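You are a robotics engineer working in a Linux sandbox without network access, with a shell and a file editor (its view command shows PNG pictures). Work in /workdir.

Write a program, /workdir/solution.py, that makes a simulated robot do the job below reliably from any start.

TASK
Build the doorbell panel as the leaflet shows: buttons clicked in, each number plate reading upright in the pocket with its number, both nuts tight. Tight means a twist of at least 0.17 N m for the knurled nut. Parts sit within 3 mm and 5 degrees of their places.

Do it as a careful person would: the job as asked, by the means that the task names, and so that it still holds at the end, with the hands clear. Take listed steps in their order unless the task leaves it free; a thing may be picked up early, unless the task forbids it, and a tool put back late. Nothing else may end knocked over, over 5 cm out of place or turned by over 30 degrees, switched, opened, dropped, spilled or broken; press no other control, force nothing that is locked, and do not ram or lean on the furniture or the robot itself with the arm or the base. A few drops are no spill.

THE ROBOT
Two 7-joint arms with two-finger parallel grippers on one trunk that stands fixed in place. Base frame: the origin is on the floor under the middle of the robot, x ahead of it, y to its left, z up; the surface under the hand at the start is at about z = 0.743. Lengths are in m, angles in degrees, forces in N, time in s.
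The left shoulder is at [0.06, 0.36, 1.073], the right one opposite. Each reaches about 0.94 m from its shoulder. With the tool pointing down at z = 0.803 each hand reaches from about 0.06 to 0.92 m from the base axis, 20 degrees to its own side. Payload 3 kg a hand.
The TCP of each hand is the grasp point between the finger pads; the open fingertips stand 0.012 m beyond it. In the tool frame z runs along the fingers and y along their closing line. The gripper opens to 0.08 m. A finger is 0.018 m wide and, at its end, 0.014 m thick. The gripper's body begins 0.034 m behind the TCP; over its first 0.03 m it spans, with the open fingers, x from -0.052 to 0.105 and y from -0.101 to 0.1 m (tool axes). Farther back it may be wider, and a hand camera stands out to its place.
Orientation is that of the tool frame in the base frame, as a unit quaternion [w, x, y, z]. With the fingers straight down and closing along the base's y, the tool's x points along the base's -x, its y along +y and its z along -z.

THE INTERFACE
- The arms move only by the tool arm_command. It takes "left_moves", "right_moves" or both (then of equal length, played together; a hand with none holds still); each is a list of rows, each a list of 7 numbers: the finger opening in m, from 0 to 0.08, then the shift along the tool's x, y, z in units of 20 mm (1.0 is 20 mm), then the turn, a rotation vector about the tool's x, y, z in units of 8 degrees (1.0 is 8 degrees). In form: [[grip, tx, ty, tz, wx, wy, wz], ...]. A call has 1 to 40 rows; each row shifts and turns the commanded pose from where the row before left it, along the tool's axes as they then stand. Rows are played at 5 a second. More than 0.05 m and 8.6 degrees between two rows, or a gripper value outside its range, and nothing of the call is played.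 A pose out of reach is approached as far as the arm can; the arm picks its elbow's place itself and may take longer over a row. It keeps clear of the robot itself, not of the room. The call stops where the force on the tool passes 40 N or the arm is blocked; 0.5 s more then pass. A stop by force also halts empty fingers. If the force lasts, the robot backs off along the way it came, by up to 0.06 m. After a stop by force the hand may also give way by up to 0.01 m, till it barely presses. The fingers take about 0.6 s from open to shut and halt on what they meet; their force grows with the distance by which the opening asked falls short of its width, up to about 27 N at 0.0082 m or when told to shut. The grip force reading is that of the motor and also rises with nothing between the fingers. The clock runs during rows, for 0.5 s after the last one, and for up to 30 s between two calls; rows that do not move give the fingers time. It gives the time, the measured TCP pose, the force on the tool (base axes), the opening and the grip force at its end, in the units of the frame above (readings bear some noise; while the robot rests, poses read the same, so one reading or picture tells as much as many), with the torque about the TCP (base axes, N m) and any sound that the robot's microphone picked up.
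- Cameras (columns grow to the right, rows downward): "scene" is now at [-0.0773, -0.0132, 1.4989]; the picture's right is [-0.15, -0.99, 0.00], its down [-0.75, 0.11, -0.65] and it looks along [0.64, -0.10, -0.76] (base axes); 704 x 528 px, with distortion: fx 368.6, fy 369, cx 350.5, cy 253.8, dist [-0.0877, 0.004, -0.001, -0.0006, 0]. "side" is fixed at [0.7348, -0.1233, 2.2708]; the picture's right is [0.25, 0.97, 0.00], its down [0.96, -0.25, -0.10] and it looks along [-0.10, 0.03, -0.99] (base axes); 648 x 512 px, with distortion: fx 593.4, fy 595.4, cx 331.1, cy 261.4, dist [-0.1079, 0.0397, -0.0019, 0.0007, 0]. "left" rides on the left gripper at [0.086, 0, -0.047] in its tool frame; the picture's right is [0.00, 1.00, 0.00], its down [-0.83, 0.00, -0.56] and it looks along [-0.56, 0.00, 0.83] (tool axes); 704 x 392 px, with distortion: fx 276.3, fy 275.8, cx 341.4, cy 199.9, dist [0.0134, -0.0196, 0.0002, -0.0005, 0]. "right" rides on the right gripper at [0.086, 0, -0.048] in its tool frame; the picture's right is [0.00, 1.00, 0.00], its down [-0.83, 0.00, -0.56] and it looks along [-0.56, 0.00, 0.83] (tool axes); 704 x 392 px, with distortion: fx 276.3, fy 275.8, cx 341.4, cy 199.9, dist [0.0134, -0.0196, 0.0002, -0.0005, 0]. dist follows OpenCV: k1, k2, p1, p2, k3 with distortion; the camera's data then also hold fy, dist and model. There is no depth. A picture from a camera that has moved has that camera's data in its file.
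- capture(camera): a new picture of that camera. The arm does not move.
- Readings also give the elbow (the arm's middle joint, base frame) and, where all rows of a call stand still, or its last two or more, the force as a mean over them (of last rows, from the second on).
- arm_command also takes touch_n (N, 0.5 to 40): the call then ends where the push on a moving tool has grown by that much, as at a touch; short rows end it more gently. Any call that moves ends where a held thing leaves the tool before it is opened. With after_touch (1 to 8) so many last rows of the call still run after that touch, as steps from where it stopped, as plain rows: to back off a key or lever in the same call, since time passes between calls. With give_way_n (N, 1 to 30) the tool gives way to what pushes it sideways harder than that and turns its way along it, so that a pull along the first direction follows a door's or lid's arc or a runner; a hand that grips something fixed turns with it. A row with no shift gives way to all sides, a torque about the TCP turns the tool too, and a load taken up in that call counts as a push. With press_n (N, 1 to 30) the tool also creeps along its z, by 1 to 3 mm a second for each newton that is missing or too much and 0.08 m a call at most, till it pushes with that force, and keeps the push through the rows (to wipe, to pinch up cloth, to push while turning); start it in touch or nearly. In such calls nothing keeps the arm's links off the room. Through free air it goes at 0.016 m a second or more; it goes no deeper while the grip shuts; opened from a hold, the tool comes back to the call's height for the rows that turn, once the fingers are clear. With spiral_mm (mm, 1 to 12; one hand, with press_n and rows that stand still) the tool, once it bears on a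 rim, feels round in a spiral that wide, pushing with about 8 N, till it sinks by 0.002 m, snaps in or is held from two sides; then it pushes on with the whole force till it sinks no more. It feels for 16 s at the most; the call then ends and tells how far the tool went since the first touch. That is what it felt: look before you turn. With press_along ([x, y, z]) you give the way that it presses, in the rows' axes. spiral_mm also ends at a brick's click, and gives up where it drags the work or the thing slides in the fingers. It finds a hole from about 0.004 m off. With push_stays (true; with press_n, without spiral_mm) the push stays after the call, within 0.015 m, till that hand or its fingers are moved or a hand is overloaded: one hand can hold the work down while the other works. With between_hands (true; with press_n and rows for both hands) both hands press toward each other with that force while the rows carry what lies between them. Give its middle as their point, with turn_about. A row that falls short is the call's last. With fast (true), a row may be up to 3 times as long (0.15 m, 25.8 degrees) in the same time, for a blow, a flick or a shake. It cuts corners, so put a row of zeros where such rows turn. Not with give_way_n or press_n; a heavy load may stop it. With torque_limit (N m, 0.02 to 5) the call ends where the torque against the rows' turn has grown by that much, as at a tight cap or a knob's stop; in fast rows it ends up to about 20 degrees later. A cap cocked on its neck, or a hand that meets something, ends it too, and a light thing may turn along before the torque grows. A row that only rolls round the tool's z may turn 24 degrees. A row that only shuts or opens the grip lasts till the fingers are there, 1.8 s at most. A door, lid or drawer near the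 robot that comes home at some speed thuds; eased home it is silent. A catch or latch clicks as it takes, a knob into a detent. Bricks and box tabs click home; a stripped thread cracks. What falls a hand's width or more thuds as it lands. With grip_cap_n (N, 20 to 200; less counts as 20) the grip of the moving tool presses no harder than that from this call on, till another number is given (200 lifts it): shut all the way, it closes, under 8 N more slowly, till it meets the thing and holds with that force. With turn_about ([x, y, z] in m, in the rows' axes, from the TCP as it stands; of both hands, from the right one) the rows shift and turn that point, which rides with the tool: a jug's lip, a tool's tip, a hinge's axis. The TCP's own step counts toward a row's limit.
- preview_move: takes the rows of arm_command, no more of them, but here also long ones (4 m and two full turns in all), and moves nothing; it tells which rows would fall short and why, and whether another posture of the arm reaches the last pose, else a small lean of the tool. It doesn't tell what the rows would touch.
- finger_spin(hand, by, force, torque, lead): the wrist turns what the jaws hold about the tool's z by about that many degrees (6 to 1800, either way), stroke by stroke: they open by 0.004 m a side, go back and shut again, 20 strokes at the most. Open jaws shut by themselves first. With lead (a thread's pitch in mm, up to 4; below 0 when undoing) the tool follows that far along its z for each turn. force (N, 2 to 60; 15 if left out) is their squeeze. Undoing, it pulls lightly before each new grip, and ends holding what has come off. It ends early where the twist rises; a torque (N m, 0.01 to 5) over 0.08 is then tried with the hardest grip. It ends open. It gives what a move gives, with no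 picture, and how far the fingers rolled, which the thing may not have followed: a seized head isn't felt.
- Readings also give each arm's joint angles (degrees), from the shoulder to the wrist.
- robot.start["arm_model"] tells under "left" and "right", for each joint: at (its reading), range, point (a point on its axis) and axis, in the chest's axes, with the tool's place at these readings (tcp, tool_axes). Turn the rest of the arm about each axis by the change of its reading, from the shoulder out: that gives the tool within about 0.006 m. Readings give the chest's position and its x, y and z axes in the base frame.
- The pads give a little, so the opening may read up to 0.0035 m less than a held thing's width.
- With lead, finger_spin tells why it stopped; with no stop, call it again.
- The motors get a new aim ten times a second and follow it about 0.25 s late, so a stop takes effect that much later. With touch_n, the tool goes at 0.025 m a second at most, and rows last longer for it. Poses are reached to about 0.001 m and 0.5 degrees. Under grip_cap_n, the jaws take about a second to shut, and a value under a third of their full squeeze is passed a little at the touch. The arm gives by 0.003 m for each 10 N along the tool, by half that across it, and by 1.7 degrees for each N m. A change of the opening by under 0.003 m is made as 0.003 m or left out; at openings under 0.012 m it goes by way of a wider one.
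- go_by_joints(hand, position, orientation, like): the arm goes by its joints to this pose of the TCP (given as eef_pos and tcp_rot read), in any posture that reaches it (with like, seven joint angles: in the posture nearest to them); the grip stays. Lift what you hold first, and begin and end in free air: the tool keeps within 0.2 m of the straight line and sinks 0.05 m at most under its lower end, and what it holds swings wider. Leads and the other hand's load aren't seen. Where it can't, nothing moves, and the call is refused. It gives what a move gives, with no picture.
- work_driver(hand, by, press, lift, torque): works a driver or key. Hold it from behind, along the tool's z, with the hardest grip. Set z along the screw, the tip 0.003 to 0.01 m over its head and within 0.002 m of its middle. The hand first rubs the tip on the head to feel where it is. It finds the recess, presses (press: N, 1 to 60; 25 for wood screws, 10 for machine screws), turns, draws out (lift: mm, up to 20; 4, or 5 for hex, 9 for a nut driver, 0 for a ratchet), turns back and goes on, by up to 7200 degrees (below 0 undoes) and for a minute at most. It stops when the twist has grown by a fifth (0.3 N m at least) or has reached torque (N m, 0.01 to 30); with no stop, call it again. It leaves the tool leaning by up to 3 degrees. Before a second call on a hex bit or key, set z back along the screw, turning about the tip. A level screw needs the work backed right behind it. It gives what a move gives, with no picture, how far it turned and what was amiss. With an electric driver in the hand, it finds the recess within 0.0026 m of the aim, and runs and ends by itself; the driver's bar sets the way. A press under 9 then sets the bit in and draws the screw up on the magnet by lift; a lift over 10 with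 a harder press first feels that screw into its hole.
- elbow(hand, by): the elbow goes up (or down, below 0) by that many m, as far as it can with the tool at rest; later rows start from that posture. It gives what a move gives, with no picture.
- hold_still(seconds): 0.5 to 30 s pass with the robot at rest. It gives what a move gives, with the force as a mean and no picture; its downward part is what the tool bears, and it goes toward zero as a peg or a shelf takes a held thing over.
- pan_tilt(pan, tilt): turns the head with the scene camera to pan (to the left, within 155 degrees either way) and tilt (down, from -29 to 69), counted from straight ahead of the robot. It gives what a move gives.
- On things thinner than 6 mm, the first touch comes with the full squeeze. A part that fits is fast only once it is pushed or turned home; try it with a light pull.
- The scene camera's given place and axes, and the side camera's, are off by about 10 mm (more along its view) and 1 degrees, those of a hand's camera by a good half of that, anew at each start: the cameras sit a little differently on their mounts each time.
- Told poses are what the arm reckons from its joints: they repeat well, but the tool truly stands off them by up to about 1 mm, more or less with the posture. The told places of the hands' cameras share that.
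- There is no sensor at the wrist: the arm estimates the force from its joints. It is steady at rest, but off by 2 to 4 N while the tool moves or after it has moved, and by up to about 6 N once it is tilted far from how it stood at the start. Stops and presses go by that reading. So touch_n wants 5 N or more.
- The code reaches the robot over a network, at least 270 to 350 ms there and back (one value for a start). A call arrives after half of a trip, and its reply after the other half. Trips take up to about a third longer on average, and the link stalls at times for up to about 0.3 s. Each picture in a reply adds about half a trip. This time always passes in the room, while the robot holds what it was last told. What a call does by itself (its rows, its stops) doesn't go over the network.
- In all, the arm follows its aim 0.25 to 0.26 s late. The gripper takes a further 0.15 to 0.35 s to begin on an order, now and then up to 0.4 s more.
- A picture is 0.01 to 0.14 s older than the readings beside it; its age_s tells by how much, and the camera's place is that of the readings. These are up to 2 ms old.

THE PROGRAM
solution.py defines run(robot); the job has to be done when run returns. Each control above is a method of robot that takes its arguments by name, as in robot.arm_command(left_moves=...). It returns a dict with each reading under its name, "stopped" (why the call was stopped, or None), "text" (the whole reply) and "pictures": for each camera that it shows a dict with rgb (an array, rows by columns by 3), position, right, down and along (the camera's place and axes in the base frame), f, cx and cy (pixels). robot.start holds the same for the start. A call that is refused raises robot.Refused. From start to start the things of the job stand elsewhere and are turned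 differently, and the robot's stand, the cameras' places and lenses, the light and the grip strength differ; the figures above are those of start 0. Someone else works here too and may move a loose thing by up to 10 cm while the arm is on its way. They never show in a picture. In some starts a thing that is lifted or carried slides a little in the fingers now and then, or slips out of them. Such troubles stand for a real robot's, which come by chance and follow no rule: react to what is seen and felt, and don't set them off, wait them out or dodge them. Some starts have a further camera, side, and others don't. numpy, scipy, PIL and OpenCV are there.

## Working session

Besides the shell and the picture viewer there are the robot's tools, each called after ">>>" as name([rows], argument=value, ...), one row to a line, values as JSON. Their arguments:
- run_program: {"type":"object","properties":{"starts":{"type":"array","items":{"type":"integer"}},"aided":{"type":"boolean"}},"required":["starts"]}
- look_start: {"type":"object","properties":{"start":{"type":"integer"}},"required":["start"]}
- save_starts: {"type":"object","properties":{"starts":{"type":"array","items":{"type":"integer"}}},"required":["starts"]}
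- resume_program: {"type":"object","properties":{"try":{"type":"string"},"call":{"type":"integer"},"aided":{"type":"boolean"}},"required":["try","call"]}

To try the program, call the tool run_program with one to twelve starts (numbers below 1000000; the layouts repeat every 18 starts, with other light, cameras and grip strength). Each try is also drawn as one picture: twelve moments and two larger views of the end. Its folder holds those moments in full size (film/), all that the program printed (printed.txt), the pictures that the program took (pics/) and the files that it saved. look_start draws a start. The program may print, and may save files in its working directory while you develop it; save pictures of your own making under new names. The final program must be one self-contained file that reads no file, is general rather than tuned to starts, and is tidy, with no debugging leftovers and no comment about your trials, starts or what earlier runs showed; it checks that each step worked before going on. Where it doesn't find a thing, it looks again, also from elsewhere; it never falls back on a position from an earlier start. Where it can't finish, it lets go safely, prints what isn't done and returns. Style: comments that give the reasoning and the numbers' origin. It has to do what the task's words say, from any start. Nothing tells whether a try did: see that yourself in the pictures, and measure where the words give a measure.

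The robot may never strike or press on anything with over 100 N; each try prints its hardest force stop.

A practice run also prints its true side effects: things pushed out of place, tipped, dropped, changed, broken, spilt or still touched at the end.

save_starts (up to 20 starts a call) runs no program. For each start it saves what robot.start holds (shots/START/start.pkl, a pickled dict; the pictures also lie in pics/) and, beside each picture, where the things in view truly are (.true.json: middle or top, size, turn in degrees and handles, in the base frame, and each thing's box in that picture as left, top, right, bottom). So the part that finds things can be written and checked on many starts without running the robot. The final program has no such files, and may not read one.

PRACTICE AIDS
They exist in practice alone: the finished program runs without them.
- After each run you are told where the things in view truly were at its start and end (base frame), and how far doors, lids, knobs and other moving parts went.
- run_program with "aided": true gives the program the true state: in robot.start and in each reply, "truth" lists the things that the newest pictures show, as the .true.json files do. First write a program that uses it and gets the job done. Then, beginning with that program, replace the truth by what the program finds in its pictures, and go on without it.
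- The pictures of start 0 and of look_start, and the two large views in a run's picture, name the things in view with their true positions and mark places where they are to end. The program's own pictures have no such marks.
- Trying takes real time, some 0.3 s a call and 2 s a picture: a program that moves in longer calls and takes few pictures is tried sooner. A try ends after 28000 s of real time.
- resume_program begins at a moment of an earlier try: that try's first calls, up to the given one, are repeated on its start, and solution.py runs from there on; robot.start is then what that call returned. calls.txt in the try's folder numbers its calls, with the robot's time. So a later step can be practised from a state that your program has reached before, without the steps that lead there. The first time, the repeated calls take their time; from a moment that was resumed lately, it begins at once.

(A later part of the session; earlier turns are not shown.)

```bash
cd /workdir && cat src/20_view.py src/22_colour.py src/30_shapes.py
```

```text
# ======================================================================================
# Pictures
# ======================================================================================

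def sample(image, pixels, interpolation=cv2.INTER_LINEAR):
    """The image's values at an array of pixel positions of any shape."""
    flat = pixels.reshape(-1, 2).astype(np.float32)
    count = len(flat)
    block = np.zeros((count // 1024 + 1, 1024, 2), np.float32)  # remap limits each side
    block.reshape(-1, 2)[:count] = flat
    values = cv2.remap(image, block, None, interpolation, borderMode=cv2.BORDER_CONSTANT)
    return values.reshape(-1, *image.shape[2:])[:count].reshape(pixels.shape[:-1] + image.shape[2:])


def plane(low, high, step, z=0.0):
    """A level raster of points: rows run along y, columns along x."""
    x, y = np.meshgrid(np.arange(low[0], high[0] + step / 2, step),
                       np.arange(low[1], high[1] + step / 2, step))
    return np.stack([x, y, np.full_like(x, z)], -1)


def finger_blocks(gap):
    """Corners (tool frame) of each finger's pad and of the slanted stem behind it."""
    pad = [(0, TIP), (FINGER_THICKNESS, TIP), (0, -7 * MM), (FINGER_THICKNESS, -7 * MM)]
    stem = [(9 * MM, -5 * MM), (16 * MM, -5 * MM), (16 * MM, -24 * MM), (27 * MM, -24 * MM)]
    return [np.array([[x, side * (gap / 2 + y), z] for y, z in outline
                      for x in (-FINGER_HALF_WIDTH, FINGER_HALF_WIDTH)])
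            for side in (-1, 1) for outline in (pad, stem)]


class View:
    """One picture and the camera that took it."""

    def __init__(self, picture):
        self.rgb = np.asarray(picture["rgb"], np.uint8)
        axes = np.array([picture["right"], picture["down"], picture["along"]]).T
        self.told = pose(picture["position"], Rotation.from_matrix(axes).as_matrix())
        self.camera = self.told
        self.focal = np.array([picture["f"], picture.get("fy", picture["f"])])
        self.centre = np.array([picture["cx"], picture["cy"]]) - 0.5  # told from the corner
        self.distortion = np.array(picture.get("dist", np.zeros(5)), float)
        self.told_tool = self.tool = self.gap = self.cast = None  # known for a hand's picture
        self._usable = self._slopes = None

    @property
    def eye(self):
        return self.camera[:3, 3]

    def project(self, points):
        local = (points - self.eye) @ self.camera[:3, :3]
        depth = np.maximum(local[..., 2], 1e-4)
        x, y = local[..., 0] / depth, local[..., 1] / depth
        # The lens model folds back beyond the picture's corners, so it is frozen there.
        r2 = np.minimum(x * x + y * y, 2.6)
        k1, k2, p1, p2, k3 = self.distortion
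        gain = 1 + r2 * (k1 + r2 * (k2 + r2 * k3)) + np.clip(2 * (p1 * y + p2 * x), -0.1, 0.1)
        return (np.stack([x * gain + p2 * r2, y * gain + p1 * r2], -1)
                * self.focal + self.centre)

    def rays(self, pixels):
        wanted = (pixels - self.centre) / self.focal
        flat = cv2.undistortPoints(wanted.reshape(-1, 1, 2), np.eye(3), self.distortion)
        flat = flat.reshape(pixels.shape)
        return unit(rotated(self.camera, np.concatenate([flat, np.ones_like(flat[..., :1])], -1)))

    def on_level(self, rays, z):
        """Where the rays meet the level z."""
        return self.eye + rays * ((z - self.eye[2]) / np.minimum(rays[..., 2], -1e-3))[..., None]

    @property
    def usable(self):
        """Mask of the pixels that show neither the border nor the hand's own fingers."""
        if self._usable is None:
            self._usable = np.zeros(self.rgb.shape[:2], np.uint8)
            self._usable[3:-3, 3:-3] = 1
            if self.tool is not None:
                for block in finger_blocks(self.gap):
                    self.paint(self._usable, placed(self.tool, block), 0, margin=3)
        return self._usable

    def paint(self, mask, points, value, margin=0):
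        """Fills the outline of a convex body in a mask."""
        pixels = np.clip(self.project(points), -3000, 3000)
        hull = cv2.convexHull(np.round(pixels).astype(np.int32))
        cv2.fillConvexPoly(mask, hull, value)
        if margin:
            cv2.polylines(mask, [hull], True, value, 2 * margin)

    def sees(self, points):
        return sample(self.usable, self.project(points), cv2.INTER_NEAREST) > 0

    def colours(self, points):
        return sample(self.rgb, self.project(points)).astype(np.float32)

    def label_map(self):
        return label_pixels(self)

    def labels(self, points):
        return sample(self.label_map, self.project(points), cv2.INTER_NEAREST)

    def blank(self, points):
        """Takes a convex body out of the labels."""
        if self.sees(points).any():
            self.paint(self.label_map, points, 0, margin=2)

    @property
    def slopes(self):
        """Gradients of log colour across and down (times 10000), which don't depend on the light."""
        if self._slopes is None:
            logs = np.log(cv2.GaussianBlur(self.rgb.astype(np.float32), (0, 0), 0.8) + 20)
            self._slopes = [cv2.Sobel(logs, cv2.CV_32F, dx, 1 - dx, scale=1e4 / 8).astype(np.int16)
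                            for dx in (1, 0)]
        return self._slopes

    def across(self, points, tangents):
        """Pixels of points on edges, and the unit normals of those edges in the picture."""
        pixels = self.project(points)
        along = unit(self.project(points + 0.2 * MM * tangents) - pixels)
        return pixels, np.stack([-along[..., 1], along[..., 0]], -1)

    def contrast(self, pixels, normals):
        """The colour gradient along the normals, less what runs across them."""
        gx, gy = (sample(g, pixels) * np.float32(1e-4) for g in self.slopes)
        nx, ny = normals[..., :1].astype(np.float32), normals[..., 1:].astype(np.float32)
        return np.maximum(length(gx * nx + gy * ny) - length(gx * ny - gy * nx), 0)

    def snap(self, pixels, normals, reach):
        """Moves expected edge pixels along their normals onto the nearest strong edge.

        Returns the new pixels and their contrast.
        """
        steps = np.arange(-reach - 0.5, reach + 0.6, 0.5)
        line = pixels[:, None] + steps[:, None] * normals[:, None]
        strength = self.contrast(line, normals[:, None])
        peaks = (strength[:, 1:-1] >= strength[:, :-2]) & (strength[:, 1:-1] > strength[:, 2:])
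        strength, steps = strength[:, 1:-1] * peaks, steps[1:-1]
        best = np.argmax(np.sqrt(strength) * np.exp(-(steps / reach) ** 2), 1)
        # The lens blurs in linear light: only there is the steepest point the true edge.
        near = steps[best][:, None] + np.arange(-2.0, 2.1, 0.25)
        line = pixels[:, None] + near[..., None] * normals[:, None]
        light = sample(self.rgb.astype(np.float32), line, cv2.INTER_CUBIC) ** 2
        slope = length(light[:, 2:] - light[:, :-2])
        weight = np.maximum(slope - 0.7 * slope.max(1, keepdims=True), 0) + 1e-6
        offset = np.sum(weight * near[:, 1:-1], 1) / weight.sum(1)
        return pixels + offset[:, None] * normals, strength[np.arange(len(best)), best]


# ======================================================================================
# Finding the back panel, and calibrating a hand on it
# ======================================================================================

PANEL_RIM = 20 * MM  # of mat around the panel that is part of its template


def panel_template(step):
    """Brightness and greenness of the empty panel, seen from above."""
    points = plane(-PANEL_HALF - PANEL_RIM, PANEL_HALF + PANEL_RIM, step)
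    on_mat = ~inside(points, [-PANEL_HALF, PANEL_HALF])
    bright = 0.45 * on_mat + 0.45 * (length(points[..., :2] - SPEAKER_WELL) < 23 * MM)
    for pocket, socket in zip(POCKETS, SOCKETS):
        for half, gain in (((23 * MM, 11 * MM), 0.4), ((4 * MM, 7 * MM), 0.45)):
            bright += gain * inside(points, [pocket - half, pocket + half])
        bright += 0.5 * (length(points[..., :2] - socket) < 4 * MM)
    return cv2.GaussianBlur(np.dstack([bright, 0.45 * on_mat]).astype(np.float32), (0, 0), 1)


def match_panel(view, frame, reach, yaws, step):
    """Best match of the panel's template within reach of the frame's origin: score, pose."""
    template = panel_template(step)
    points = placed(frame, plane((-reach, -reach), (reach, reach), step))
    seen = view.sees(points)
    if not seen.any():
        return 0.0, frame
    logs = np.log(view.colours(points) + 10)
    green = np.clip(2 * logs[..., 1] - logs[..., 0] - logs[..., 2], 0, 0.6)
    picture = np.dstack([logs.mean(2), green])
    blank = np.median(picture[seen], 0)
    picture[~seen] = blank
    middle = (len(picture) - 1) / 2
    best = 0.0, frame
    for yaw in yaws:
        spin = cv2.getRotationMatrix2D((middle, middle), float(yaw), 1)
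        level = cv2.warpAffine(picture, spin, picture.shape[:2], borderValue=blank.tolist())
        scores = cv2.matchTemplate(level, template, cv2.TM_CCOEFF_NORMED)
        # A blank area correlates with anything, so half the template's contrast is asked.
        power = cv2.matchTemplate(level, template, cv2.TM_CCOEFF)
        scores[power < 0.4 * template.var((0, 1)).sum() * template[..., 0].size] = 0
        _, score, _, corner = cv2.minMaxLoc(scores)
        if score > best[0]:
            x, y = (np.array(corner) - middle) * step + PANEL_HALF + PANEL_RIM
            best = score, frame @ turn(Z, yaw) @ shift(x, y)
    return best


def find_digits(view, panel):
    """Numbers and pixels of the centroids of the pockets' digits that the view shows."""
    window = plane((-9 * MM, -10 * MM), (9 * MM, 10 * MM), 0.25 * MM)
    numbers, pixels = [], []
    for number, centre in enumerate(DIGITS):
        for _ in range(4):
            points = placed(panel, centre + window)
            grey = view.colours(points).min(2)
            dark, light = np.percentile(grey, [35, 97])
            ink = np.clip(2 * (grey - dark) / (light - dark + 1e-6) - 0.5, 0, 1) + 1e-9
            centre = centre + np.tensordot(ink, window, 2) / ink.sum()
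        cut_off = max(ink[[0, -1]].max(), ink[:, [0, -1]].max()) > 0.3
        # The pocket's rim hides part of a digit that is seen too much aslant.
        sight = rotated(inverse(panel), view.eye - points[0, 0])
        steep = abs(sight[0]) < 2.5 * sight[2] and abs(sight[1]) < 0.75 * sight[2]
        if light > 1.3 * dark and steep and not cut_off and view.sees(points).all():
            numbers.append(number)
            pixels.append(view.project(placed(panel, centre[None]))[0])
    return numbers, np.reshape(pixels, (-1, 2))


def find_outline(view, panel):
    """Points on the panel's top edges that stand against the mat: points, pixels, normals."""
    share = np.linspace(-0.9, 0.9, 8)
    outward = np.repeat([X, -X, Y, -Y], len(share), 0)
    tangents = np.cross(Z, outward)
    points = (outward + np.tile(share, 4)[:, None] * tangents) * [*PANEL_HALF, 0]
    there = placed(panel, points)
    pixels, normals = view.across(there, rotated(panel, tangents))
    pixels, contrast = view.snap(pixels, normals, 4)
    wall_hidden = np.sum((view.eye - there) * rotated(panel, outward), 1) < -10 * MM
    good = view.sees(there) & wall_hidden & (contrast > 0.04)
    return points[good], pixels[good], normals[good]


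# ======================================================================================
# Telling materials by colour
# ======================================================================================

# A tint is (log red/green, log blue/green), counted from that of grey. It stays the same in
# light and shade. The figures are medians over hand pictures of each material.
MAT_TINT, WOOD_TINT, TAPE_TINT = np.array([[-0.18, -0.13], [0.17, -0.26], [-0.01, 0.04]])
WOOD_LIGHTER = 0.37  # than the mat, in log brightness
# For each colour: the direction of its tint, the spread of that, and the least strength.
# The strength parts green from the mat, orange from the wood, yellow from a blend of the two.
HUES = {"red": (-12, 15, 0.3), "orange": (-50, 17, 0.45), "yellow": (-86, 19, 0.28), "green": (-139, 18, 0.33),
        "teal": (-179, 18, 0.24), "blue": (124, 28, 0.2), "purple": (64, 18, 0.2), "pink": (20, 16, 0.18)}
LABELS = ["unseen", "ground", "mixed", "white", "grey", "black", *HUES]


def evidence(**weights):
    """How much each label speaks for a material (1) or against it (-1)."""
    weights = {"unseen": 0, "ground": -1, "mixed": 0.2, "white": 0, "grey": 0, "black": 0, **weights}
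    return np.array([weights.get(label, -0.5) for label in LABELS], np.float32)


EVIDENCE = {**{colour: evidence(**{colour: 1}) for colour in HUES},
            "brass": evidence(yellow=1, orange=0.5, mixed=0.3, white=-0.3),
            "white": evidence(white=1, grey=0.8, black=0.3, mixed=0.3),
            "black": evidence(black=1, grey=0.7, white=-0.3),
            "steel": evidence(white=1, grey=1, black=1, mixed=1, ground=-0.6),
            "mirror": evidence(white=1, grey=1, black=1, mixed=1, ground=-0.1),
            "hole": evidence(black=1, mixed=0.5, white=-0.5, ground=0),
            "window": evidence(ground=1, white=-1, grey=-0.5)}


def tints(rgb):
    logs = np.log(rgb + np.float32(8))
    return logs[..., ::2] - logs[..., 1:2]


def colour_cast(views):
    """The tint that a camera gives to grey, from the mat around the panel."""
    points = plane(-PANEL_HALF - 0.045, PANEL_HALF + 0.045, 5 * MM, MAT_Z)
    points = points[~inside(points, [-PANEL_HALF, PANEL_HALF], 0.02)]
    return np.median(np.concatenate([tints(view.colours(points[view.sees(points)])) for view in views]), 0) - MAT_TINT


def label_pixels(view):
    """For each pixel, its index into LABELS."""
    smooth = cv2.GaussianBlur(view.rgb.astype(np.float32), (0, 0), 0.7)
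    tint, bright = tints(smooth) - np.float32(view.cast), np.log(smooth.max(2) + 8)
    strength, hue = length(tint), np.degrees(np.arctan2(tint[..., 1], tint[..., 0]))
    size = bright.shape[::-1]

    def enlarged(coarse):
        return cv2.resize(coarse.astype(np.float32), size)

    rays = view.rays(plane((1.5, 1.5), np.array(size) - 2.5, 4)[..., :2])
    high, low = view.on_level(rays, MAT_Z), view.on_level(rays, BENCH_Z)
    mat = (enlarged(inside(high, MAT, 10 * MM)) > 0) & (length(tint - MAT_TINT) < 0.08)
    wood = (enlarged(inside(high, MAT, -3 * MM)) < 1) & (length(tint - WOOD_TINT) < 0.11)

    # Brightness counts against that of the mat in the same light; 4.85 is its usual level.
    level, weight = (cv2.GaussianBlur(each[::4, ::4].astype(np.float32), (0, 0), 10)
                     for each in (bright * (mat | wood) - WOOD_LIGHTER * wood, mat | wood))
    bright -= enlarged((level + 4.85e-3) / (weight + 1e-3))
    tape = (enlarged(inside(low, TAPE, 4 * MM)) > 0) & (length(tint - TAPE_TINT) < 0.06) & (bright < 0.4)

    labels = np.full(bright.shape, LABELS.index("mixed"), np.uint8)
    for name, least in (("black", -9), ("grey", -0.1), ("white", 0.25)):
        labels[(strength < 0.13) & (bright > least)] = LABELS.index(name)
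    for name, (direction, spread, least) in HUES.items():
        labels[(strength > least) & (np.abs(wrapped(hue - direction)) < spread)] = LABELS.index(name)
    panel = np.any([inside(view.on_level(rays, z), [-PANEL_HALF, PANEL_HALF], MM) for z in (0, MAT_Z / 2, MAT_Z)], 0)
    printed = inside(view.on_level(rays, FLOOR), [POCKETS[3] - (0.025, 0.012), POCKETS[4] + (0.025, 0.012)])
    printed |= length(view.on_level(rays, FLOOR)[..., :2] - SPEAKER_WELL) < 0.025
    panel = (enlarged(panel) > 0) & (strength < 0.18)
    labels[panel & (enlarged(printed) > 0)] = LABELS.index("unseen")  # white there may be print or a part
    labels[mat | wood | tape | (panel & (bright < 0.25))] = LABELS.index("ground")
    return labels * view.usable * (enlarged(inside(low, BENCH, -6 * MM)) > 0.5)
# ======================================================================================
# The parts' shapes
# ======================================================================================

class Prism:
    """An upright cylinder (radius) or box (two half widths) of a part. Sizes are in mm.

    One without height is a mark on a face. Trust is less for rounded or mirroring edges,
    which don't show quite where they are.
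    """

    def __init__(self, half, bottom, top, material, centre=(0, 0), trust=1.0, facing=1):
        self.half, self.centre = np.atleast_1d(half) * MM, np.array([*centre, 0]) * MM
        self.bottom, self.top = bottom * MM, top * MM
        self.material, self.trust, self.facing = material, trust, facing
        self.round, self.flat = len(self.half) == 1, bottom == top

    def distance(self, points):
        across = (points - self.centre)[..., :2]
        across = length(across)[..., None] if self.round else np.abs(across)
        along = np.maximum(self.bottom - points[..., 2:], points[..., 2:] - self.top)
        excess = np.concatenate([across - self.half, along], -1)
        deepest = np.maximum(np.maximum(excess[..., 0], excess[..., 1]), excess[..., -1])
        return length(np.maximum(excess, 0)) + np.minimum(deepest, 0)

    def corners(self, sides):
        if self.round:
            return self.centre + self.half * turn(Z, np.arange(sides) * 360 / sides)[:, :3, 0]
        return self.centre + np.array([[1, -1, 0], [1, 1, 0], [-1, 1, 0], [-1, -1, 0]]) * [*self.half, 0]

    def edges(self, spacing):
        """Rows of: point, tangent, the normals of the two faces, sharpness, trust."""
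        rows = []

        def line(a, b, one, other, sharp):
            count = max(1, round(length(b - a) / spacing))
            for share in (np.arange(count) + 0.5) / count:
                rows.append([*(a + share * (b - a)), *unit(b - a), *one, *other, sharp, self.trust])

        sides = max(16, round(6.3 * self.half[0] / spacing))
        ring = self.corners(sides)
        if self.round:  # the middles of the polygon's sides are to lie on the circle
            ring = self.centre + (ring - self.centre) / np.cos(np.pi / sides)
        ends = [(self.top, self.facing)] if self.flat else [(self.top, 1), (self.bottom, -1)]
        for (a, b), (z, up) in itertools.product(zip(ring, np.roll(ring, -1, 0)), ends):
            line(a + z * Z, b + z * Z, up * Z, up * Z if self.flat else unit(np.cross(b - a, Z)), True)
        if not self.flat:
            ring = self.corners(48)
            normals = unit(np.cross(ring - np.roll(ring, 1, 0), Z))
            for corner, one, other in zip(ring, normals, np.roll(normals, -1, 0)):
                line(corner + self.bottom * Z, corner + self.top * Z, one, other, not self.round)
        return np.array(rows)


class Shape:
    """A kind of part. Its origin is the middle of its outline and height, z points up.

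    Sizes are in mm. The sides are the ways to grip it, as the heading of the closing line
    and the width there; the first one suits its seat. The fingertips go past the handle by depth.
    """

    def __init__(self, name, height, prisms, spacing, rests, sides, depth, self_righting=30, handle=(0, 0, 0)):
        self.name, self.height, self.prisms = name, height * MM, prisms
        self.sides, self.depth, self.handle = sides, depth * MM, np.array(handle) * MM
        self.self_righting = self_righting  # it falls back onto its foot from this tilt
        self.solids = [prism for prism in prisms if not prism.flat]
        self.round = all(prism.round for prism in prisms)
        self.rests = np.array(rests)  # the ways in which it can lie on a level top
        self.edges = np.concatenate([prism.edges(spacing * MM) for prism in prisms])
        self.hull = np.concatenate([solid.corners(16) + z * Z for solid in self.solids
                                    for z in (solid.bottom, solid.top)])
        self.radius = length(self.hull).max()
        self.skin, self.normals, self.materials = self.cover(1.6 * spacing * MM)
        self.evidence = np.array([EVIDENCE[material] for material in self.materials])
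        self.wobble = np.degrees(2.5 * MM / self.radius)  # what a fit of its tilt may be off by
        self._shown = {}

    def distance(self, points):
        return np.min([solid.distance(points) for solid in self.solids], 0)

    def cover(self, spacing):
        """Evenly spread points on the surface, their normals and their materials."""
        ticks = np.arange(-self.radius, self.radius, spacing)
        # A skew lattice meets all faces alike.
        points = rotated(turn(unit(np.array([1, 2, 3])), 50), np.stack(grid(ticks, ticks, ticks), 1))
        points = points[np.abs(self.distance(points)) < spacing / 2]
        normals = unit(np.stack([self.distance(points + 1e-5 * axis) - self.distance(points)
                                 for axis in (X, Y, Z)], 1))
        points = points - self.distance(points)[:, None] * normals
        materials = np.full(len(points), self.prisms[0].material, object)
        for prism in self.prisms:
            # A mark may stand a little proud of the face that bears it.
            onto = points * [1, 1, 0] + prism.top * Z if prism.flat else points
            bears = (prism.distance(onto) < 0.01 * MM) & (length(onto - points) < 2 * MM)
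            points[bears], materials[bears] = onto[bears], prism.material
        if self.name == "nut":  # its flat faces are polished
            materials[(materials == "steel") & (np.abs(normals[:, 2]) > 0.7)] = "mirror"
        return points, normals, materials

    def unhidden(self, points, eye):
        """Which of the points on the part the part itself doesn't hide from the eye."""
        way = np.geomspace(0.7 * MM, 50 * MM, 14)[:, None, None] * unit(eye - points)
        return self.distance(points + way).min(0) > -0.05 * MM

    def visible_edges(self, eye):
        """Points, tangents and trust of the edges that show from the eye (part's frame)."""
        sight = unit(eye - self.edges[:, :3])
        one, other = (np.sum(sight * self.edges[:, i:i + 3], 1) > 0 for i in (6, 9))
        edges = self.edges[np.where(self.edges[:, 12] > 0, one | other, one ^ other)]
        edges = edges[self.unhidden(edges[:, :3], eye)]
        return edges[:, :3], edges[:, 3:6], edges[:, 13]

    def shown(self, eyes):
        """For each eye (part's frame), the area with which each point of the skin shows."""
        sights = unit(eyes)
        cells, which = np.unique(np.round(4 * sights), axis=0, return_inverse=True)
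        for cell in map(tuple, cells):
            if cell not in self._shown:
                far = 0.15 * unit(np.array(cell))
                self._shown[cell] = self.unhidden(self.skin + 0.7 * MM * self.normals, far)
        table = np.array([self._shown[cell] for cell in map(tuple, cells)])
        return np.maximum(sights @ self.normals.T, 0) * table[which.ravel()] * (4 / len(self.skin))


def tipped(*degrees):
    return [turn(X, angle) for angle in degrees]


SPEAKER = Shape("speaker", 16, [Prism(23, -7.5, 7.5, "black")], 4, tipped(0, 90), [(0, 46)], 0.5, 45)
BUTTON = Shape("button", 19, [Prism(8, -9.2, 6.7, "brass"), Prism(5.65, 8.3, 8.3, "white")],
               1.7, tipped(0, 90, 180), [(0, 16)], 1, 34)
NUT = Shape("nut", 16, [Prism(12.3, -3, 8, "steel"), Prism(7, -8, -3, "steel", trust=0.5),
                        Prism(3.35, 8, 8, "hole"), Prism(3.35, -8, -8, "hole", facing=-1)],
            1.8, tipped(0, 43, 90, 180), [(0, 24.6)], 0, 30)
PLATE_COLOURS = ["red", "orange", "yellow", "green", "teal", "blue", "purple", "pink"]  # 1 to 8
PLATES = [Shape(f"plate {number}", 16,
                [Prism((23.7, 10.7), -8, -3.9, colour, trust=0.4), Prism((21.7, 8.7), -3.9, 7.7, colour, trust=0.6),
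                 Prism((16, 6), 8.2, 8.2, "white")],
                2.5, tipped(0, 100, 180) + [turn(Y, 100)], [(90, 18.5), (0, 46)], 0.5, 45)
          for number, colour in enumerate(PLATE_COLOURS, 1)]
BACK_PANEL = Shape("back panel", 0, [Prism(PANEL_HALF / MM, MAT_Z / MM, 0, "black")], 8, tipped(0), [], 0)
BAR_X = 26 * MM
FACE_PLATE = Shape("face plate", 24,
                   [Prism(PANEL_HALF / MM, -12, -9.7, "steel"), Prism((6, 60), -9.7, 11, "white", (BAR_X / MM, 0), 0.2),
                    Prism(27, -9.7, 3, "steel", SPEAKER_WELL / MM, 0.2)]
                   + [Prism(half, -9.7, -9.7, "window", centre / MM) for half, centres in
                      (((23.25, 10.3), POCKETS), (9.4, SOCKETS), (4.2, STUDS)) for centre in centres],
                   7, tipped(0), [(0, 14)], 1, handle=(BAR_X / MM, 0, 3))
```

```bash
cd /workdir && cat src/60_job.py
```

```text
# ======================================================================================
# The job
# ======================================================================================

def seat_at(shape, place, floor=FLOOR):
    return pose([*place, floor + shape.height / 2])


FACE_TOP = 2.5 * MM
# In the leaflet's order: the kind of part, and its pose once it is fitted.
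STEPS = ([(SPEAKER, seat_at(SPEAKER, SPEAKER_WELL))]
         + [(BUTTON, seat_at(BUTTON, socket)) for socket in SOCKETS]
         + [(plate, seat_at(plate, pocket)) for plate, pocket in zip(PLATES, POCKETS)]
         + [(FACE_PLATE, seat_at(FACE_PLATE, (0, 0), 0))]
         + [(NUT, seat_at(NUT, stud, FACE_TOP)) for stud in STUDS])

# Distance, yaw, pitch and roll of the looks at the panel. They vary all four, so that an
# error in the camera's mount can't pass for one in the panel's place.
CALIBRATION_LOOKS = [(0.24, 0, 20, 0), (0.17, 0, 15, 0), (0.17, -45, 5, 20), (0.14, -90, 10, 0), (0.20, -90, 35, 0),
                     (0.17, 0, 40, -20), (0.17, 45, 5, -20), (0.14, 90, 10, 0), (0.20, 90, 35, 0), (0.13, 0, 10, 0)]
# For an arm that stands far off: with the camera on the hand's far side, it still looks down.
FAR_LOOKS = [(distance, side * yaw, pitch, 0) for side in (1, -1)
             for distance, yaw, pitch in ((0.15, 120, 20), (0.2, 140, 30), (0.17, 170, 40))]
SURVEY = np.array([(side * x, way * y + 0.02, MAT_Z) for side in (1, -1)
                   for x, way in ((0.25, 1), (0.45, -1)) for y in (-0.15, 0, 0.15)])
FEEL_SPEED = 0.012  # m/s: the arm stops 0.25 s late, which then adds under 10 N
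TOUCH, FIRM_TOUCH = 6, 10  # above the 2 to 4 N by which the force reading is off
CLICK_FORCES = 15, 24, 32  # push fits take 5 to about 25 N
CLICK_TRAVEL = 1.7 * MM  # a button rests this far from its seat till it clicks
THREAD_START = 7 * MM  # a nut slides down its stud till it is this far from its seat
TIGHT = 0.17 + 0.10  # N m: what is asked, and what the torque reading is off by


def jiggle():
    """Rows that go twice round the 1.2 mm of play on the studs, with some yaw, and end where they began."""
    phase = np.linspace(0, 4 * np.pi, 17)
    way = np.c_[np.cos(phase), np.sin(phase), np.zeros((17, 3)), np.sin(1.5 * phase)] * np.sin(phase / 4)[:, None]
    return np.diff(way * np.repeat([1.8 / 20, 0.7 / 8], 3), axis=0)


class Job:
    def __init__(self, robot):
        self.robot, self.room = robot, Room()
        self.inventory = Inventory(self.room)
        self.arms = []  # those that are calibrated
        self.troubles = 0  # in the present step
        self.pusher = None  # the arm that may have shifted the panel since it was last measured

    # ---- Getting to know the bench ----

    def find_panel(self):
        """The panel's rough pose in the base frame."""
        ahead = shift(0.45, 0, PANEL_HEIGHT_GUESS) @ turn(Z, -90)
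        pictures = self.robot.start["pictures"]
        for pan in (0, 35, -35, None):
            score, panel = max((match_panel(View(picture), ahead, 0.95, np.arange(-90, 91, 6), 5 * MM)
                                for picture in pictures.values()), key=lambda match: match[0])
            log('panel', score) #dev
            if score > 0.47:
                return panel
            if pan is not None:
                self.robot.pan_tilt(pan=pan, tilt=50)
                pictures = self.robot.capture(camera="scene")["pictures"]
        raise Trouble("the back panel is nowhere to be seen")

    def calibrate(self, arm):
        """Tells whether the arm got enough looks at the panel to work with."""
        goals = [arm.viewpoint((0.025, 0, 0), *look) for look in CALIBRATION_LOOKS[:2]]
        if goals[0] is None or goals[1] is None:
            return False
        for look in CALIBRATION_LOOKS + FAR_LOOKS:
            if look in FAR_LOOKS and len(arm.calibration.sightings) >= 8:
                break
            view = self.look_at(arm, (0.025, 0, 0), *look)
            if view and arm.calibration.add(view):
                self.room.margin = 15 * MM
        log('calibrated', arm.side, len(arm.calibration.sightings), arm.calibration.values * 1000) #dev
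        return len(arm.calibration.sightings) >= 5

    def set_up(self):
        panel = self.find_panel()
        arms = sorted((Arm(self.robot, side, self.room, panel) for side in ("left", "right")),
                      key=lambda arm: length(arm.shoulder))
        arms[0].other, arms[1].other = arms[1], arms[0]
        for arm in arms:
            arm.calibration = Calibration(arms[0].panel)
            for each in arms:
                each.choose_rest()
            arm.ready = self.calibrate(arm)
            if arm.ready:
                self.arms.append(arm)
                if self.room.leaflet is None:
                    views = [self.look_at(arm, (x, 0.17, 0), 0.3, 0, -10) for x in (-0.08, 0.08)]
                    self.room.leaflet = find_leaflet(views) if all(views) else None
                    log('leaflet', self.room.leaflet is not None and self.room.leaflet[:2, [3, 0]].T.ravel()) #dev
            arm.calibration.sightings = []
        if not self.arms:
            raise Trouble("neither arm gets a good look at the panel")
        self.inventory.search(self.survey(SURVEY if self.arms[-1].side == "right" else np.roll(SURVEY, 6, 0)), BENCH)

    @staticmethod
    def look_at(arm, target, *how):
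        """A picture of the target, or None if the arm can't get a view of it."""
        goal = arm.viewpoint(target, *how)
        if goal is None:
            return None
        arm.grip = OPEN
        try:
            arm.travel(goal)
        except Trouble as trouble:
            log('look_at', trouble) #dev
            return None
        return arm.look()

    def nearest_first(self, place):
        return sorted(self.arms, key=lambda arm: length(arm.shoulder - place))

    def survey(self, targets, yaw=0):
        views = []
        for target in targets:
            arm = self.nearest_first(target)[0]
            views.append(self.look_at(arm, target, 0.25, yaw, 20))
        return list(filter(None, views))

    def hunt(self, shape, near, rounds):
        """Looks for lost parts: around a place first, then everywhere, then from other sides."""
        x, y = grid(np.arange(-0.45, 0.46, 0.18), [-0.14, 0.01, 0.16])
        targets = np.c_[x, y, 0 * x + MAT_Z]
        groups = np.split(targets[np.argsort(length(targets - near))], 6)
        for yaw, group in itertools.islice(itertools.product((0, 50, -50), groups), rounds):
            if self.inventory.missing(shape):
                views = self.survey(group, yaw)
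                keep('hunt', Part(shape, pose(near)), views) #dev
                self.inventory.search(views, [group.min(0)[:2] - 0.15, group.max(0)[:2] + 0.15])

    def track_panel(self, arm):
        """Measures the panel anew by its outline, or by that of the face plate on it."""
        views = list(filter(None, [self.look_at(arm, (0.025, 0, 0), *look) for look in CALIBRATION_LOOKS[:2]]))
        cover = shift(z=FACE_TOP * any(part.shape is FACE_PLATE for part in self.inventory.fitted))
        if views:
            frame = refine(BACK_PANEL, cover @ self.inventory.panel, views, LEVEL, (8, 4, 2.5, 1.5))
            self.inventory.move_panel(shift(z=-frame[2, 3]) @ frame)
            log('PANEL', difference(np.eye(4), frame) * [1000, 1000, 1000, 57, 57, 57]); keep('panel', Part(FACE_PLATE, frame), views) #dev
        self.pusher = None

    # ---- Taking a part ----

    def inspect(self, arm, part):
        """Measures the part and its neighbours from close by; after a trouble, from another side."""
        shape, views = part.shape, []
        distance = 0.22 if shape is FACE_PLATE else 0.15
        yaw = arm.easy_heading(part.place) + (0, 25, -25)[self.troubles % 3]
        for turned, pitch, roll in ((0, 15, -20), (0, 15, 20), (-70, -5, 0), (70, -5, 0)):
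            views += filter(None, [self.look_at(arm, part.place, distance, yaw + turned, pitch, roll)])
            for twin in self.inventory.fitted:
                self.inventory.blank(twin, views[-1:] if twin.shape is shape else [])
            if len(views) > 1:
                part.frame = locate(shape, part.place, views, 2 if len(views) < 3 else 4)
                goodness = quality(shape, part.frame, views)
                log('inspect', shape.name, len(views), (part.place * 1000).round(1), 'tilt %.0f q %.2f' % (part.tilt, goodness), locate.fits) #dev
                if goodness < POSSIBLE_FIT / 2 or (goodness > SURE_FIT and part.tilt < 1):
                    break
        keep('inspect', part, views) #dev
        if len(views) < 2 or min(quality(shape, part.frame, each) for each in (views, views[-2:])) < GOOD_FIT:
            self.inventory.loose.remove(part)
            self.inventory.refuted.append(part)
            raise Trouble(f"the {shape.name} isn't where it was")
        if shape in PLATES:
            reading = legibility(part.frame, views)
            log('legibility', reading) #dev
            part.frame = part.frame @ turn(Z, 180 * (reading < 0))
            if part.tilt < 3 and abs(reading) < 0.25 - 0.1 * self.troubles:
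                raise Trouble(f"the label of {shape.name} can't be read")
        self.inventory.update_around(part, views)

    def choose_move(self, arms, part, seat):
        """The move that brings the part on, or None. Without a seat it goes to a free place."""
        # The hand leans at the seat only where setting the part down for another grasp hasn't helped.
        all_leans = [[0], [-12, 12], [-22, 22]] if part.carries else [[0]]
        for leans, arm in itertools.product(all_leans, arms if seat is not None else []):
            # With the elbow nearly straight, a spinning hand wanders off the nut.
            if part.shape is not NUT or arm.strain(seat[:3, 3]) < 0.055 or arm is self.nearest_first(seat[:3, 3])[0]:
                move = direct_move(arm, self.inventory, part, seat, leans)
                if move:
                    return move
        return min(filter(None, (staging_move(arm, self.inventory, part) for arm in arms)),
                   key=lambda move: move.cost, default=None)

    def pick(self, part, move):
        arm, shape = move.arm, part.shape
        arm.grip = move.opening
        part.failed_grasps.append(move.grasp)  # unless the arm gets there
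        arm.travel(move.grasp @ shift(z=-APPROACH), move.grasp)
        part.failed_grasps.pop()
        # Someone may have moved it meanwhile. Poor light mustn't stop the job, so the test eases.
        last, easing = [arm.look()], 0.15 * part.troubles
        edges, colours = edge_match(shape, part.frame[None], last)[0], colour_match(shape, part.frame[None], last)[0][0]
        log('last look edge %.2f colour %.2f' % (edges, colours)); keep('last', part, last) #dev
        if edges < (0.25 if shape is FACE_PLATE else 0.4) - easing or colours < -easing:
            raise Trouble(f"the {shape.name} has been moved")
        for force in (TOUCH + 2, FIRM_TOUCH):
            if not arm.glide(move.grasp, touch_n=force):
                break
        log('at grasp', difference(move.grasp, arm.tool)[:3] * 1000, force) #dev
        if apart(arm.tool, move.grasp)[0] > 2.5 * MM:
            raise Trouble(f"the fingers met something on their way to the {shape.name}")
        part.held = squared(shape, inverse(arm.tool) @ part.frame)
        arm.set_grip(0)
        # The pads give by up to 3.5 mm.
        if min(abs(arm.read("finger_gap") / MM + 1 - width) for _, width in shape.sides) > 5:
            arm.set_grip(move.opening)
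            raise Trouble(f"the fingers didn't close on the {shape.name}")
        self.inventory.loose.remove(part)
        arm.part = part
        arm.rise(0.02)
        chaos(self, arm, move) #dev

    # ---- Letting go of it ----

    @staticmethod
    def release(arm, spare):
        arm.part = None
        arm.set_grip(arm.read("finger_gap") + spare)

    def set_down(self, arm):
        part = arm.part
        goal = set_down_pose(arm, self.inventory, part, part.held)[0]
        if goal is None:
            raise Trouble(f"there is no place to set the {part.shape.name} down")
        log('set down', goal[:3, 3], 'heading %.0f tilt %.0f' % (heading(goal), angle_between((goal @ part.held)[:3, 2], Z))) #dev
        arm.travel(shift(z=0.015) @ goal, goal)
        arm.glide(goal, touch_n=TOUCH + 2)
        keep('down', part, [arm.look()], part.held) #dev
        self.release(arm, 14 * MM)
        self.inventory.loose.append(part)
        part.carries, part.failed_grasps = part.carries + 1, []
        arm.rise(0.03)

    @staticmethod
    def measure_slip(arm):
        """Finds by a picture how far the held part has slid down or tilted in the fingers."""
        part, slips, views = arm.part, np.arange(-4, 10.1, 0.5) * MM, [arm.look()]
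        slip = slips[np.argmax(likeness(part.shape, shift(z=-slips) @ part.frame, views))]
        frame = shift(z=-slip) @ part.frame
        if part.shape is FACE_PLATE:
            frame = refine(FACE_PLATE, frame, views, ANY_WAY, (8, 6, 4, 2.5, 1.5))
        log('SLIP', slip * 1000, difference(part.frame, frame) * [1000, 1000, 1000, 57, 57, 57]); keep('hover', part, views, part.held) #dev
        distance, angle = apart(part.frame, frame)
        if distance > 1.6 * MM or angle > 0.5:
            part.held = inverse(arm.tool) @ frame

    def insert(self, arm, seat):
        """Lowers the held part into its seat, feeling for the opening if it meets the rim."""
        part, shape = arm.part, arm.part.shape
        goal = seat_pose(arm, self.inventory, part, part.held, seat)
        if goal is None:
            raise Trouble(f"the seat of the {shape.name} is out of reach")
        seat = goal @ part.held
        # Heights over the seat: of the first contact, and of where its own weight takes the part.
        entry = {FACE_PLATE: STUD_TOP, NUT: STUD_TOP - FACE_TOP}.get(shape, -FLOOR)
        stop = {BUTTON: CLICK_TRAVEL, NUT: THREAD_START}.get(shape, 0)

        def tool_at(height):
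            return shift(z=height) @ seat @ inverse(part.held)

        def above(height):
            return part.place[2] - seat[2, 3] > height

        def lower(force):
            arm.glide(tool_at(entry + 0.01))
            arm.glide(tool_at(stop - 3 * MM), FEEL_SPEED, touch_n=force)
            log('inserted', shape.name, 'short %.1f' % ((part.place[2] - seat[2, 3] - stop) * 1000), difference(goal, arm.tool)[:2] * 1000) #dev

        arm.travel(tool_at(entry + 0.025), goal)
        if shape is FACE_PLATE:
            self.measure_slip(arm)
        lower(FIRM_TOUCH if shape is FACE_PLATE else TOUCH)
        if above(stop + 2.5 * MM):
            arm.glide(tool_at(entry + 0.012))
            self.measure_slip(arm)
            lower(FIRM_TOUCH)
        for width in (1.5, 3.5, 1.5, 3.5):
            if above(stop + 2.5 * MM):
                self.pusher, down = arm, (-arm.tool[2, :3]).tolist()
                if above(entry - 4 * MM):
                    arm.send(np.zeros((3, 6)), press_n=FIRM_TOUCH, press_along=down, spiral_mm=width)
                else:  # on the studs, but caught on a number plate that sits to one side of its pocket
                    arm.send(jiggle(), press_n=TOUCH + 2, press_along=down)
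                    width = 0 #dev
                log('spiral', width, 'short %.1f' % ((part.place[2] - seat[2, 3] - stop) * 1000), difference(goal, arm.tool)[:2] * 1000) #dev
        if above(stop + 2.5 * MM):
            keep('stuck', part, [arm.look()], part.held) #dev
            raise Trouble(f"the {shape.name} doesn't go into its place")

    # ---- Making sure that it sits ----

    @staticmethod
    def feel_top(arm, top, force, opening=0.0):
        """Pushes on a top with the fingertips. Returns how much higher than expected it is."""
        goal = pose(top, arm.aimed[:3, :3]) @ shift(z=-TIP)
        goal = shift(z=FINGER_HALF_WIDTH * abs(goal[2, 0])) @ goal  # leaning fingers touch with an edge
        if arm.grip != opening:
            arm.rise(goal[2, 3] + 0.01 - arm.aimed[2, 3])
            arm.set_grip(opening)
            arm.glide(shift(z=9 * MM) @ goal)
        # The arm gives by 0.3 mm for each newton.
        arm.glide(shift(z=-3 * MM - 0.35 * MM * force) @ goal, FEEL_SPEED, touch_n=force)
        log('top', force, difference(goal, arm.tool)[:3] * 1000, arm.reading.get("heard")) #dev
        return arm.tool[2, 3] - goal[2, 3]

    def press_home(self, arm, part, seat):
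        """Tells whether the part's top ends at the right height."""
        shape = part.shape
        top = placed(seat, [[*shape.handle[:2], shape.height / 2]])[0]
        proud = self.feel_top(arm, top, TOUCH)
        if proud > 2 * MM:
            proud = self.feel_top(arm, top, FIRM_TOUCH)
        for force in CLICK_FORCES:
            if shape is BUTTON and -2.5 * MM < proud < 4 * MM and arm.sounds[-1:] != ["snap"]:
                proud = self.feel_top(arm, top, force)
        if shape is BUTTON:
            return arm.sounds[-1:] == ["snap"] or -2.5 * MM < proud < MM
        return -2.5 * MM < proud < 2 * MM

    def press_buttons_again(self):
        """A pop tells that a button has been pulled out of its click, but not which one."""
        for part in self.inventory.fitted:
            arm = self.nearest_first(part.place)[0]
            poke = inverse(aim((TIP + BUTTON.height / 2) * Z))
            goal = seat_pose(arm, self.inventory, part, poke, part.frame, True) if part.shape is BUTTON else None
            if goal is not None:
                arm.grip, arm.sounds = 0.0, []
                arm.travel(shift(z=0.015) @ goal, goal)
                if not self.press_home(arm, part, part.frame):
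                    print("Not done: a button may have come loose again.")
                arm.rise(0.02)

    def tighten(self, arm, part, seat):
        """Spins the nut down its stud. Tells whether it ends on the face plate."""
        # It went on where the stud truly is, give or take the play of its hole.
        aside = (part.place - seat[:3, 3]) * [1, 1, 0]
        middle = seat[:3, 3] + aside - unit(aside) * min(length(aside) / 2, 0.5 * MM)
        stud = inverse(self.inventory.panel) @ seat
        facing = arm.easy_heading(middle) + 45  # which leaves the wrist room to turn clockwise
        proud, idle = THREAD_START, 0

        def straddle():
            arm.go(aim(middle + (TIP + 0.023) * Z, facing), aim(middle + TIP * Z, facing))
            arm.set_grip(34 * MM)
            # The fingertips have to pass over the number plates.
            arm.glide(aim(middle + (TIP + max(proud, 1.5 * MM)) * Z, facing), touch_n=FIRM_TOUCH)

        while idle < 3:
            straddle()
            arm.call("finger_spin", hand=arm.side, by=1800, lead=1.0, torque=TIGHT + 0.03)
            arm.grip = float(arm.read("finger_gap"))
            log('spun', (arm.tool[:3, 3] - seat[:3, 3]) * 1000) #dev
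            if length(arm.tool[:2, 3] - middle[:2]) > 2.5 * MM:  # it may have dragged the panel along
                self.track_panel(arm)
                middle = (self.inventory.panel @ stud)[:3, 3]
            arm.go(aim(middle + (TIP + 0.023) * Z, facing), aim(middle + TIP * Z, facing))
            # The fingers stay apart for the stud's end.
            before, proud = proud, self.feel_top(arm, middle + NUT.height / 2 * Z, TOUCH + 2, 13 * MM)
            idle += proud > before - MM
            if abs(proud) < 2 * MM:
                straddle()
                arm.set_grip(0)
                stop = arm.send([[0, 0, 0, 0, 0, 0.5]] * 20, torque_limit=TIGHT)
                arm.set_grip(34 * MM)
                log('TWIST', stop, heading(arm.tool) - facing) #dev
                if "torque" in (stop or ""):
                    return True
        if abs(proud) < 2 * MM:
            print("A nut is as tight as the fingers get it; the wrist didn't confirm the torque.")
        return abs(proud) < 2 * MM

    def secure(self, arm, seat):
        """Lets go of the inserted part and brings it home. If that fails, it is taken out again."""
        part, grasp, on_panel = arm.part, arm.aimed, inverse(self.inventory.panel) @ seat
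        for _ in range(3):
            self.release(arm, RELEASE)
            opening = arm.grip
            home = (self.tighten if part.shape is NUT else self.press_home)(arm, part, seat)
            arm.rise(0.02)
            if home:
                break
            self.pusher, arm.grip = arm, opening
            arm.go(shift(z=0.025) @ grasp, grasp)
            arm.glide(grasp, touch_n=FIRM_TOUCH)
            arm.set_grip(0)
            arm.part = part
            if not arm.rise(0.015, touch_n=TOUCH):  # if it is fast already, it takes 11 N to lift the panel with it
                raise Trouble(f"the {part.shape.name} doesn't sit in its place")
            arm.glide(grasp, touch_n=2 * FIRM_TOUCH)
        else:
            print(f"Not done: the {part.shape.name} is fast, but short of its seat.")
            self.release(arm, RELEASE)
            arm.rise(0.03)
        self.inventory.fitted.append(Part(part.shape, self.inventory.panel @ on_panel))

    # ---- One step of the leaflet ----

    def bring(self, part, seat):
        """Carries the part once. Tells whether it is fitted now."""
        arms = self.nearest_first(part.place)
        planned = self.choose_move(arms, part, seat)
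        arm = planned.arm if planned else arms[0]
        self.inspect(arm, part)
        move = self.choose_move([arm], part, seat)
        log('PLAN', part.shape.name, arm.side, move and ('direct' if move.direct else 'stage', round(heading(move.grasp)), round(angle_between(move.grasp[:3, 2], -Z)), round(move.opening, 4))) #dev
        if not move:
            gaps = {other: other.distance(placed(part.frame, part.shape.hull)).min()
                    for other in self.inventory.loose if other is not part}
            if seat is not None and not planned and min(gaps.values(), default=1) < 0.04:
                self.bring(min(gaps, key=lambda other: gaps[other] + 0.01 * RANDOM.random()), None)
            raise Trouble(f"there is no way to grasp the {part.shape.name}")
        self.pick(part, move)
        if move.direct:
            self.insert(arm, seat)
            self.secure(arm, seat)
        else:
            self.set_down(arm)
        return move.direct

    def fit(self, shape, seat):
        def at_hand():
            return [part for part in self.inventory.loose if part.shape is shape]

        part, self.troubles = Part(shape, np.eye(4)), 0
        for _ in range(18):
            try:
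                for arm in self.arms:
                    if arm.part:
                        self.set_down(arm)
                if self.pusher:
                    self.track_panel(self.pusher)
                if any("pop" in arm.sounds for arm in self.arms):
                    self.press_buttons_again()
                for arm in self.arms:
                    arm.sounds = []
                self.hunt(shape, part.place, 18 if not at_hand() else 2 if self.troubles else 0)
                if not at_hand():
                    break
                part = min(at_hand(), key=lambda part: part.troubles // 2 + length(part.place[:2] - STAGE))
                if self.bring(part, self.inventory.panel @ seat):
                    return
            except Trouble as trouble:
                log('TROUBLE', trouble) #dev
                part.troubles, self.troubles = part.troubles + 1, self.troubles + 1
                if self.troubles > 8:
                    raise
                for arm in self.arms:
                    if not arm.part and arm.lowest(arm.tool) < CRUISE - 0.02:
                        arm.rise(0.03)
        raise Trouble(f"the {shape.name} " + ("can't be brought to its place" if at_hand() else "is nowhere to be seen"))

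    def finish(self):
        """Puts down what a hand still holds, and draws both hands back."""
        for arm in self.arms:
            try:
                if arm.part:
                    arm.glide(lowered(arm.part.shape, arm.part.frame) @ inverse(arm.part.held), touch_n=FIRM_TOUCH)
                    self.release(arm, RELEASE)
                arm.park()
            except Trouble as trouble:
                print(f"The {arm.side} hand stays over the bench: {trouble}.")
                arm.rise(max(0.0, CRUISE - arm.lowest(arm.tool)), touch_n=FIRM_TOUCH)


def run(robot):
    job, done = Job(robot), 0
    try:
        resumed = resume(job) #dev
        if resumed is not None: done, job.set_up = resumed, lambda: None #dev
        job.set_up()
        for shape, seat in STEPS[done:]:
            checkpoint(job, done) #dev
            job.fit(shape, seat)
            done += 1
    except (Trouble, robot.Refused) as trouble:
        print(f"Stopped: {trouble}. Not fitted: {', '.join(shape.name for shape, _ in STEPS[done:])}.")
    final_look(job) #dev
    job.finish()
```

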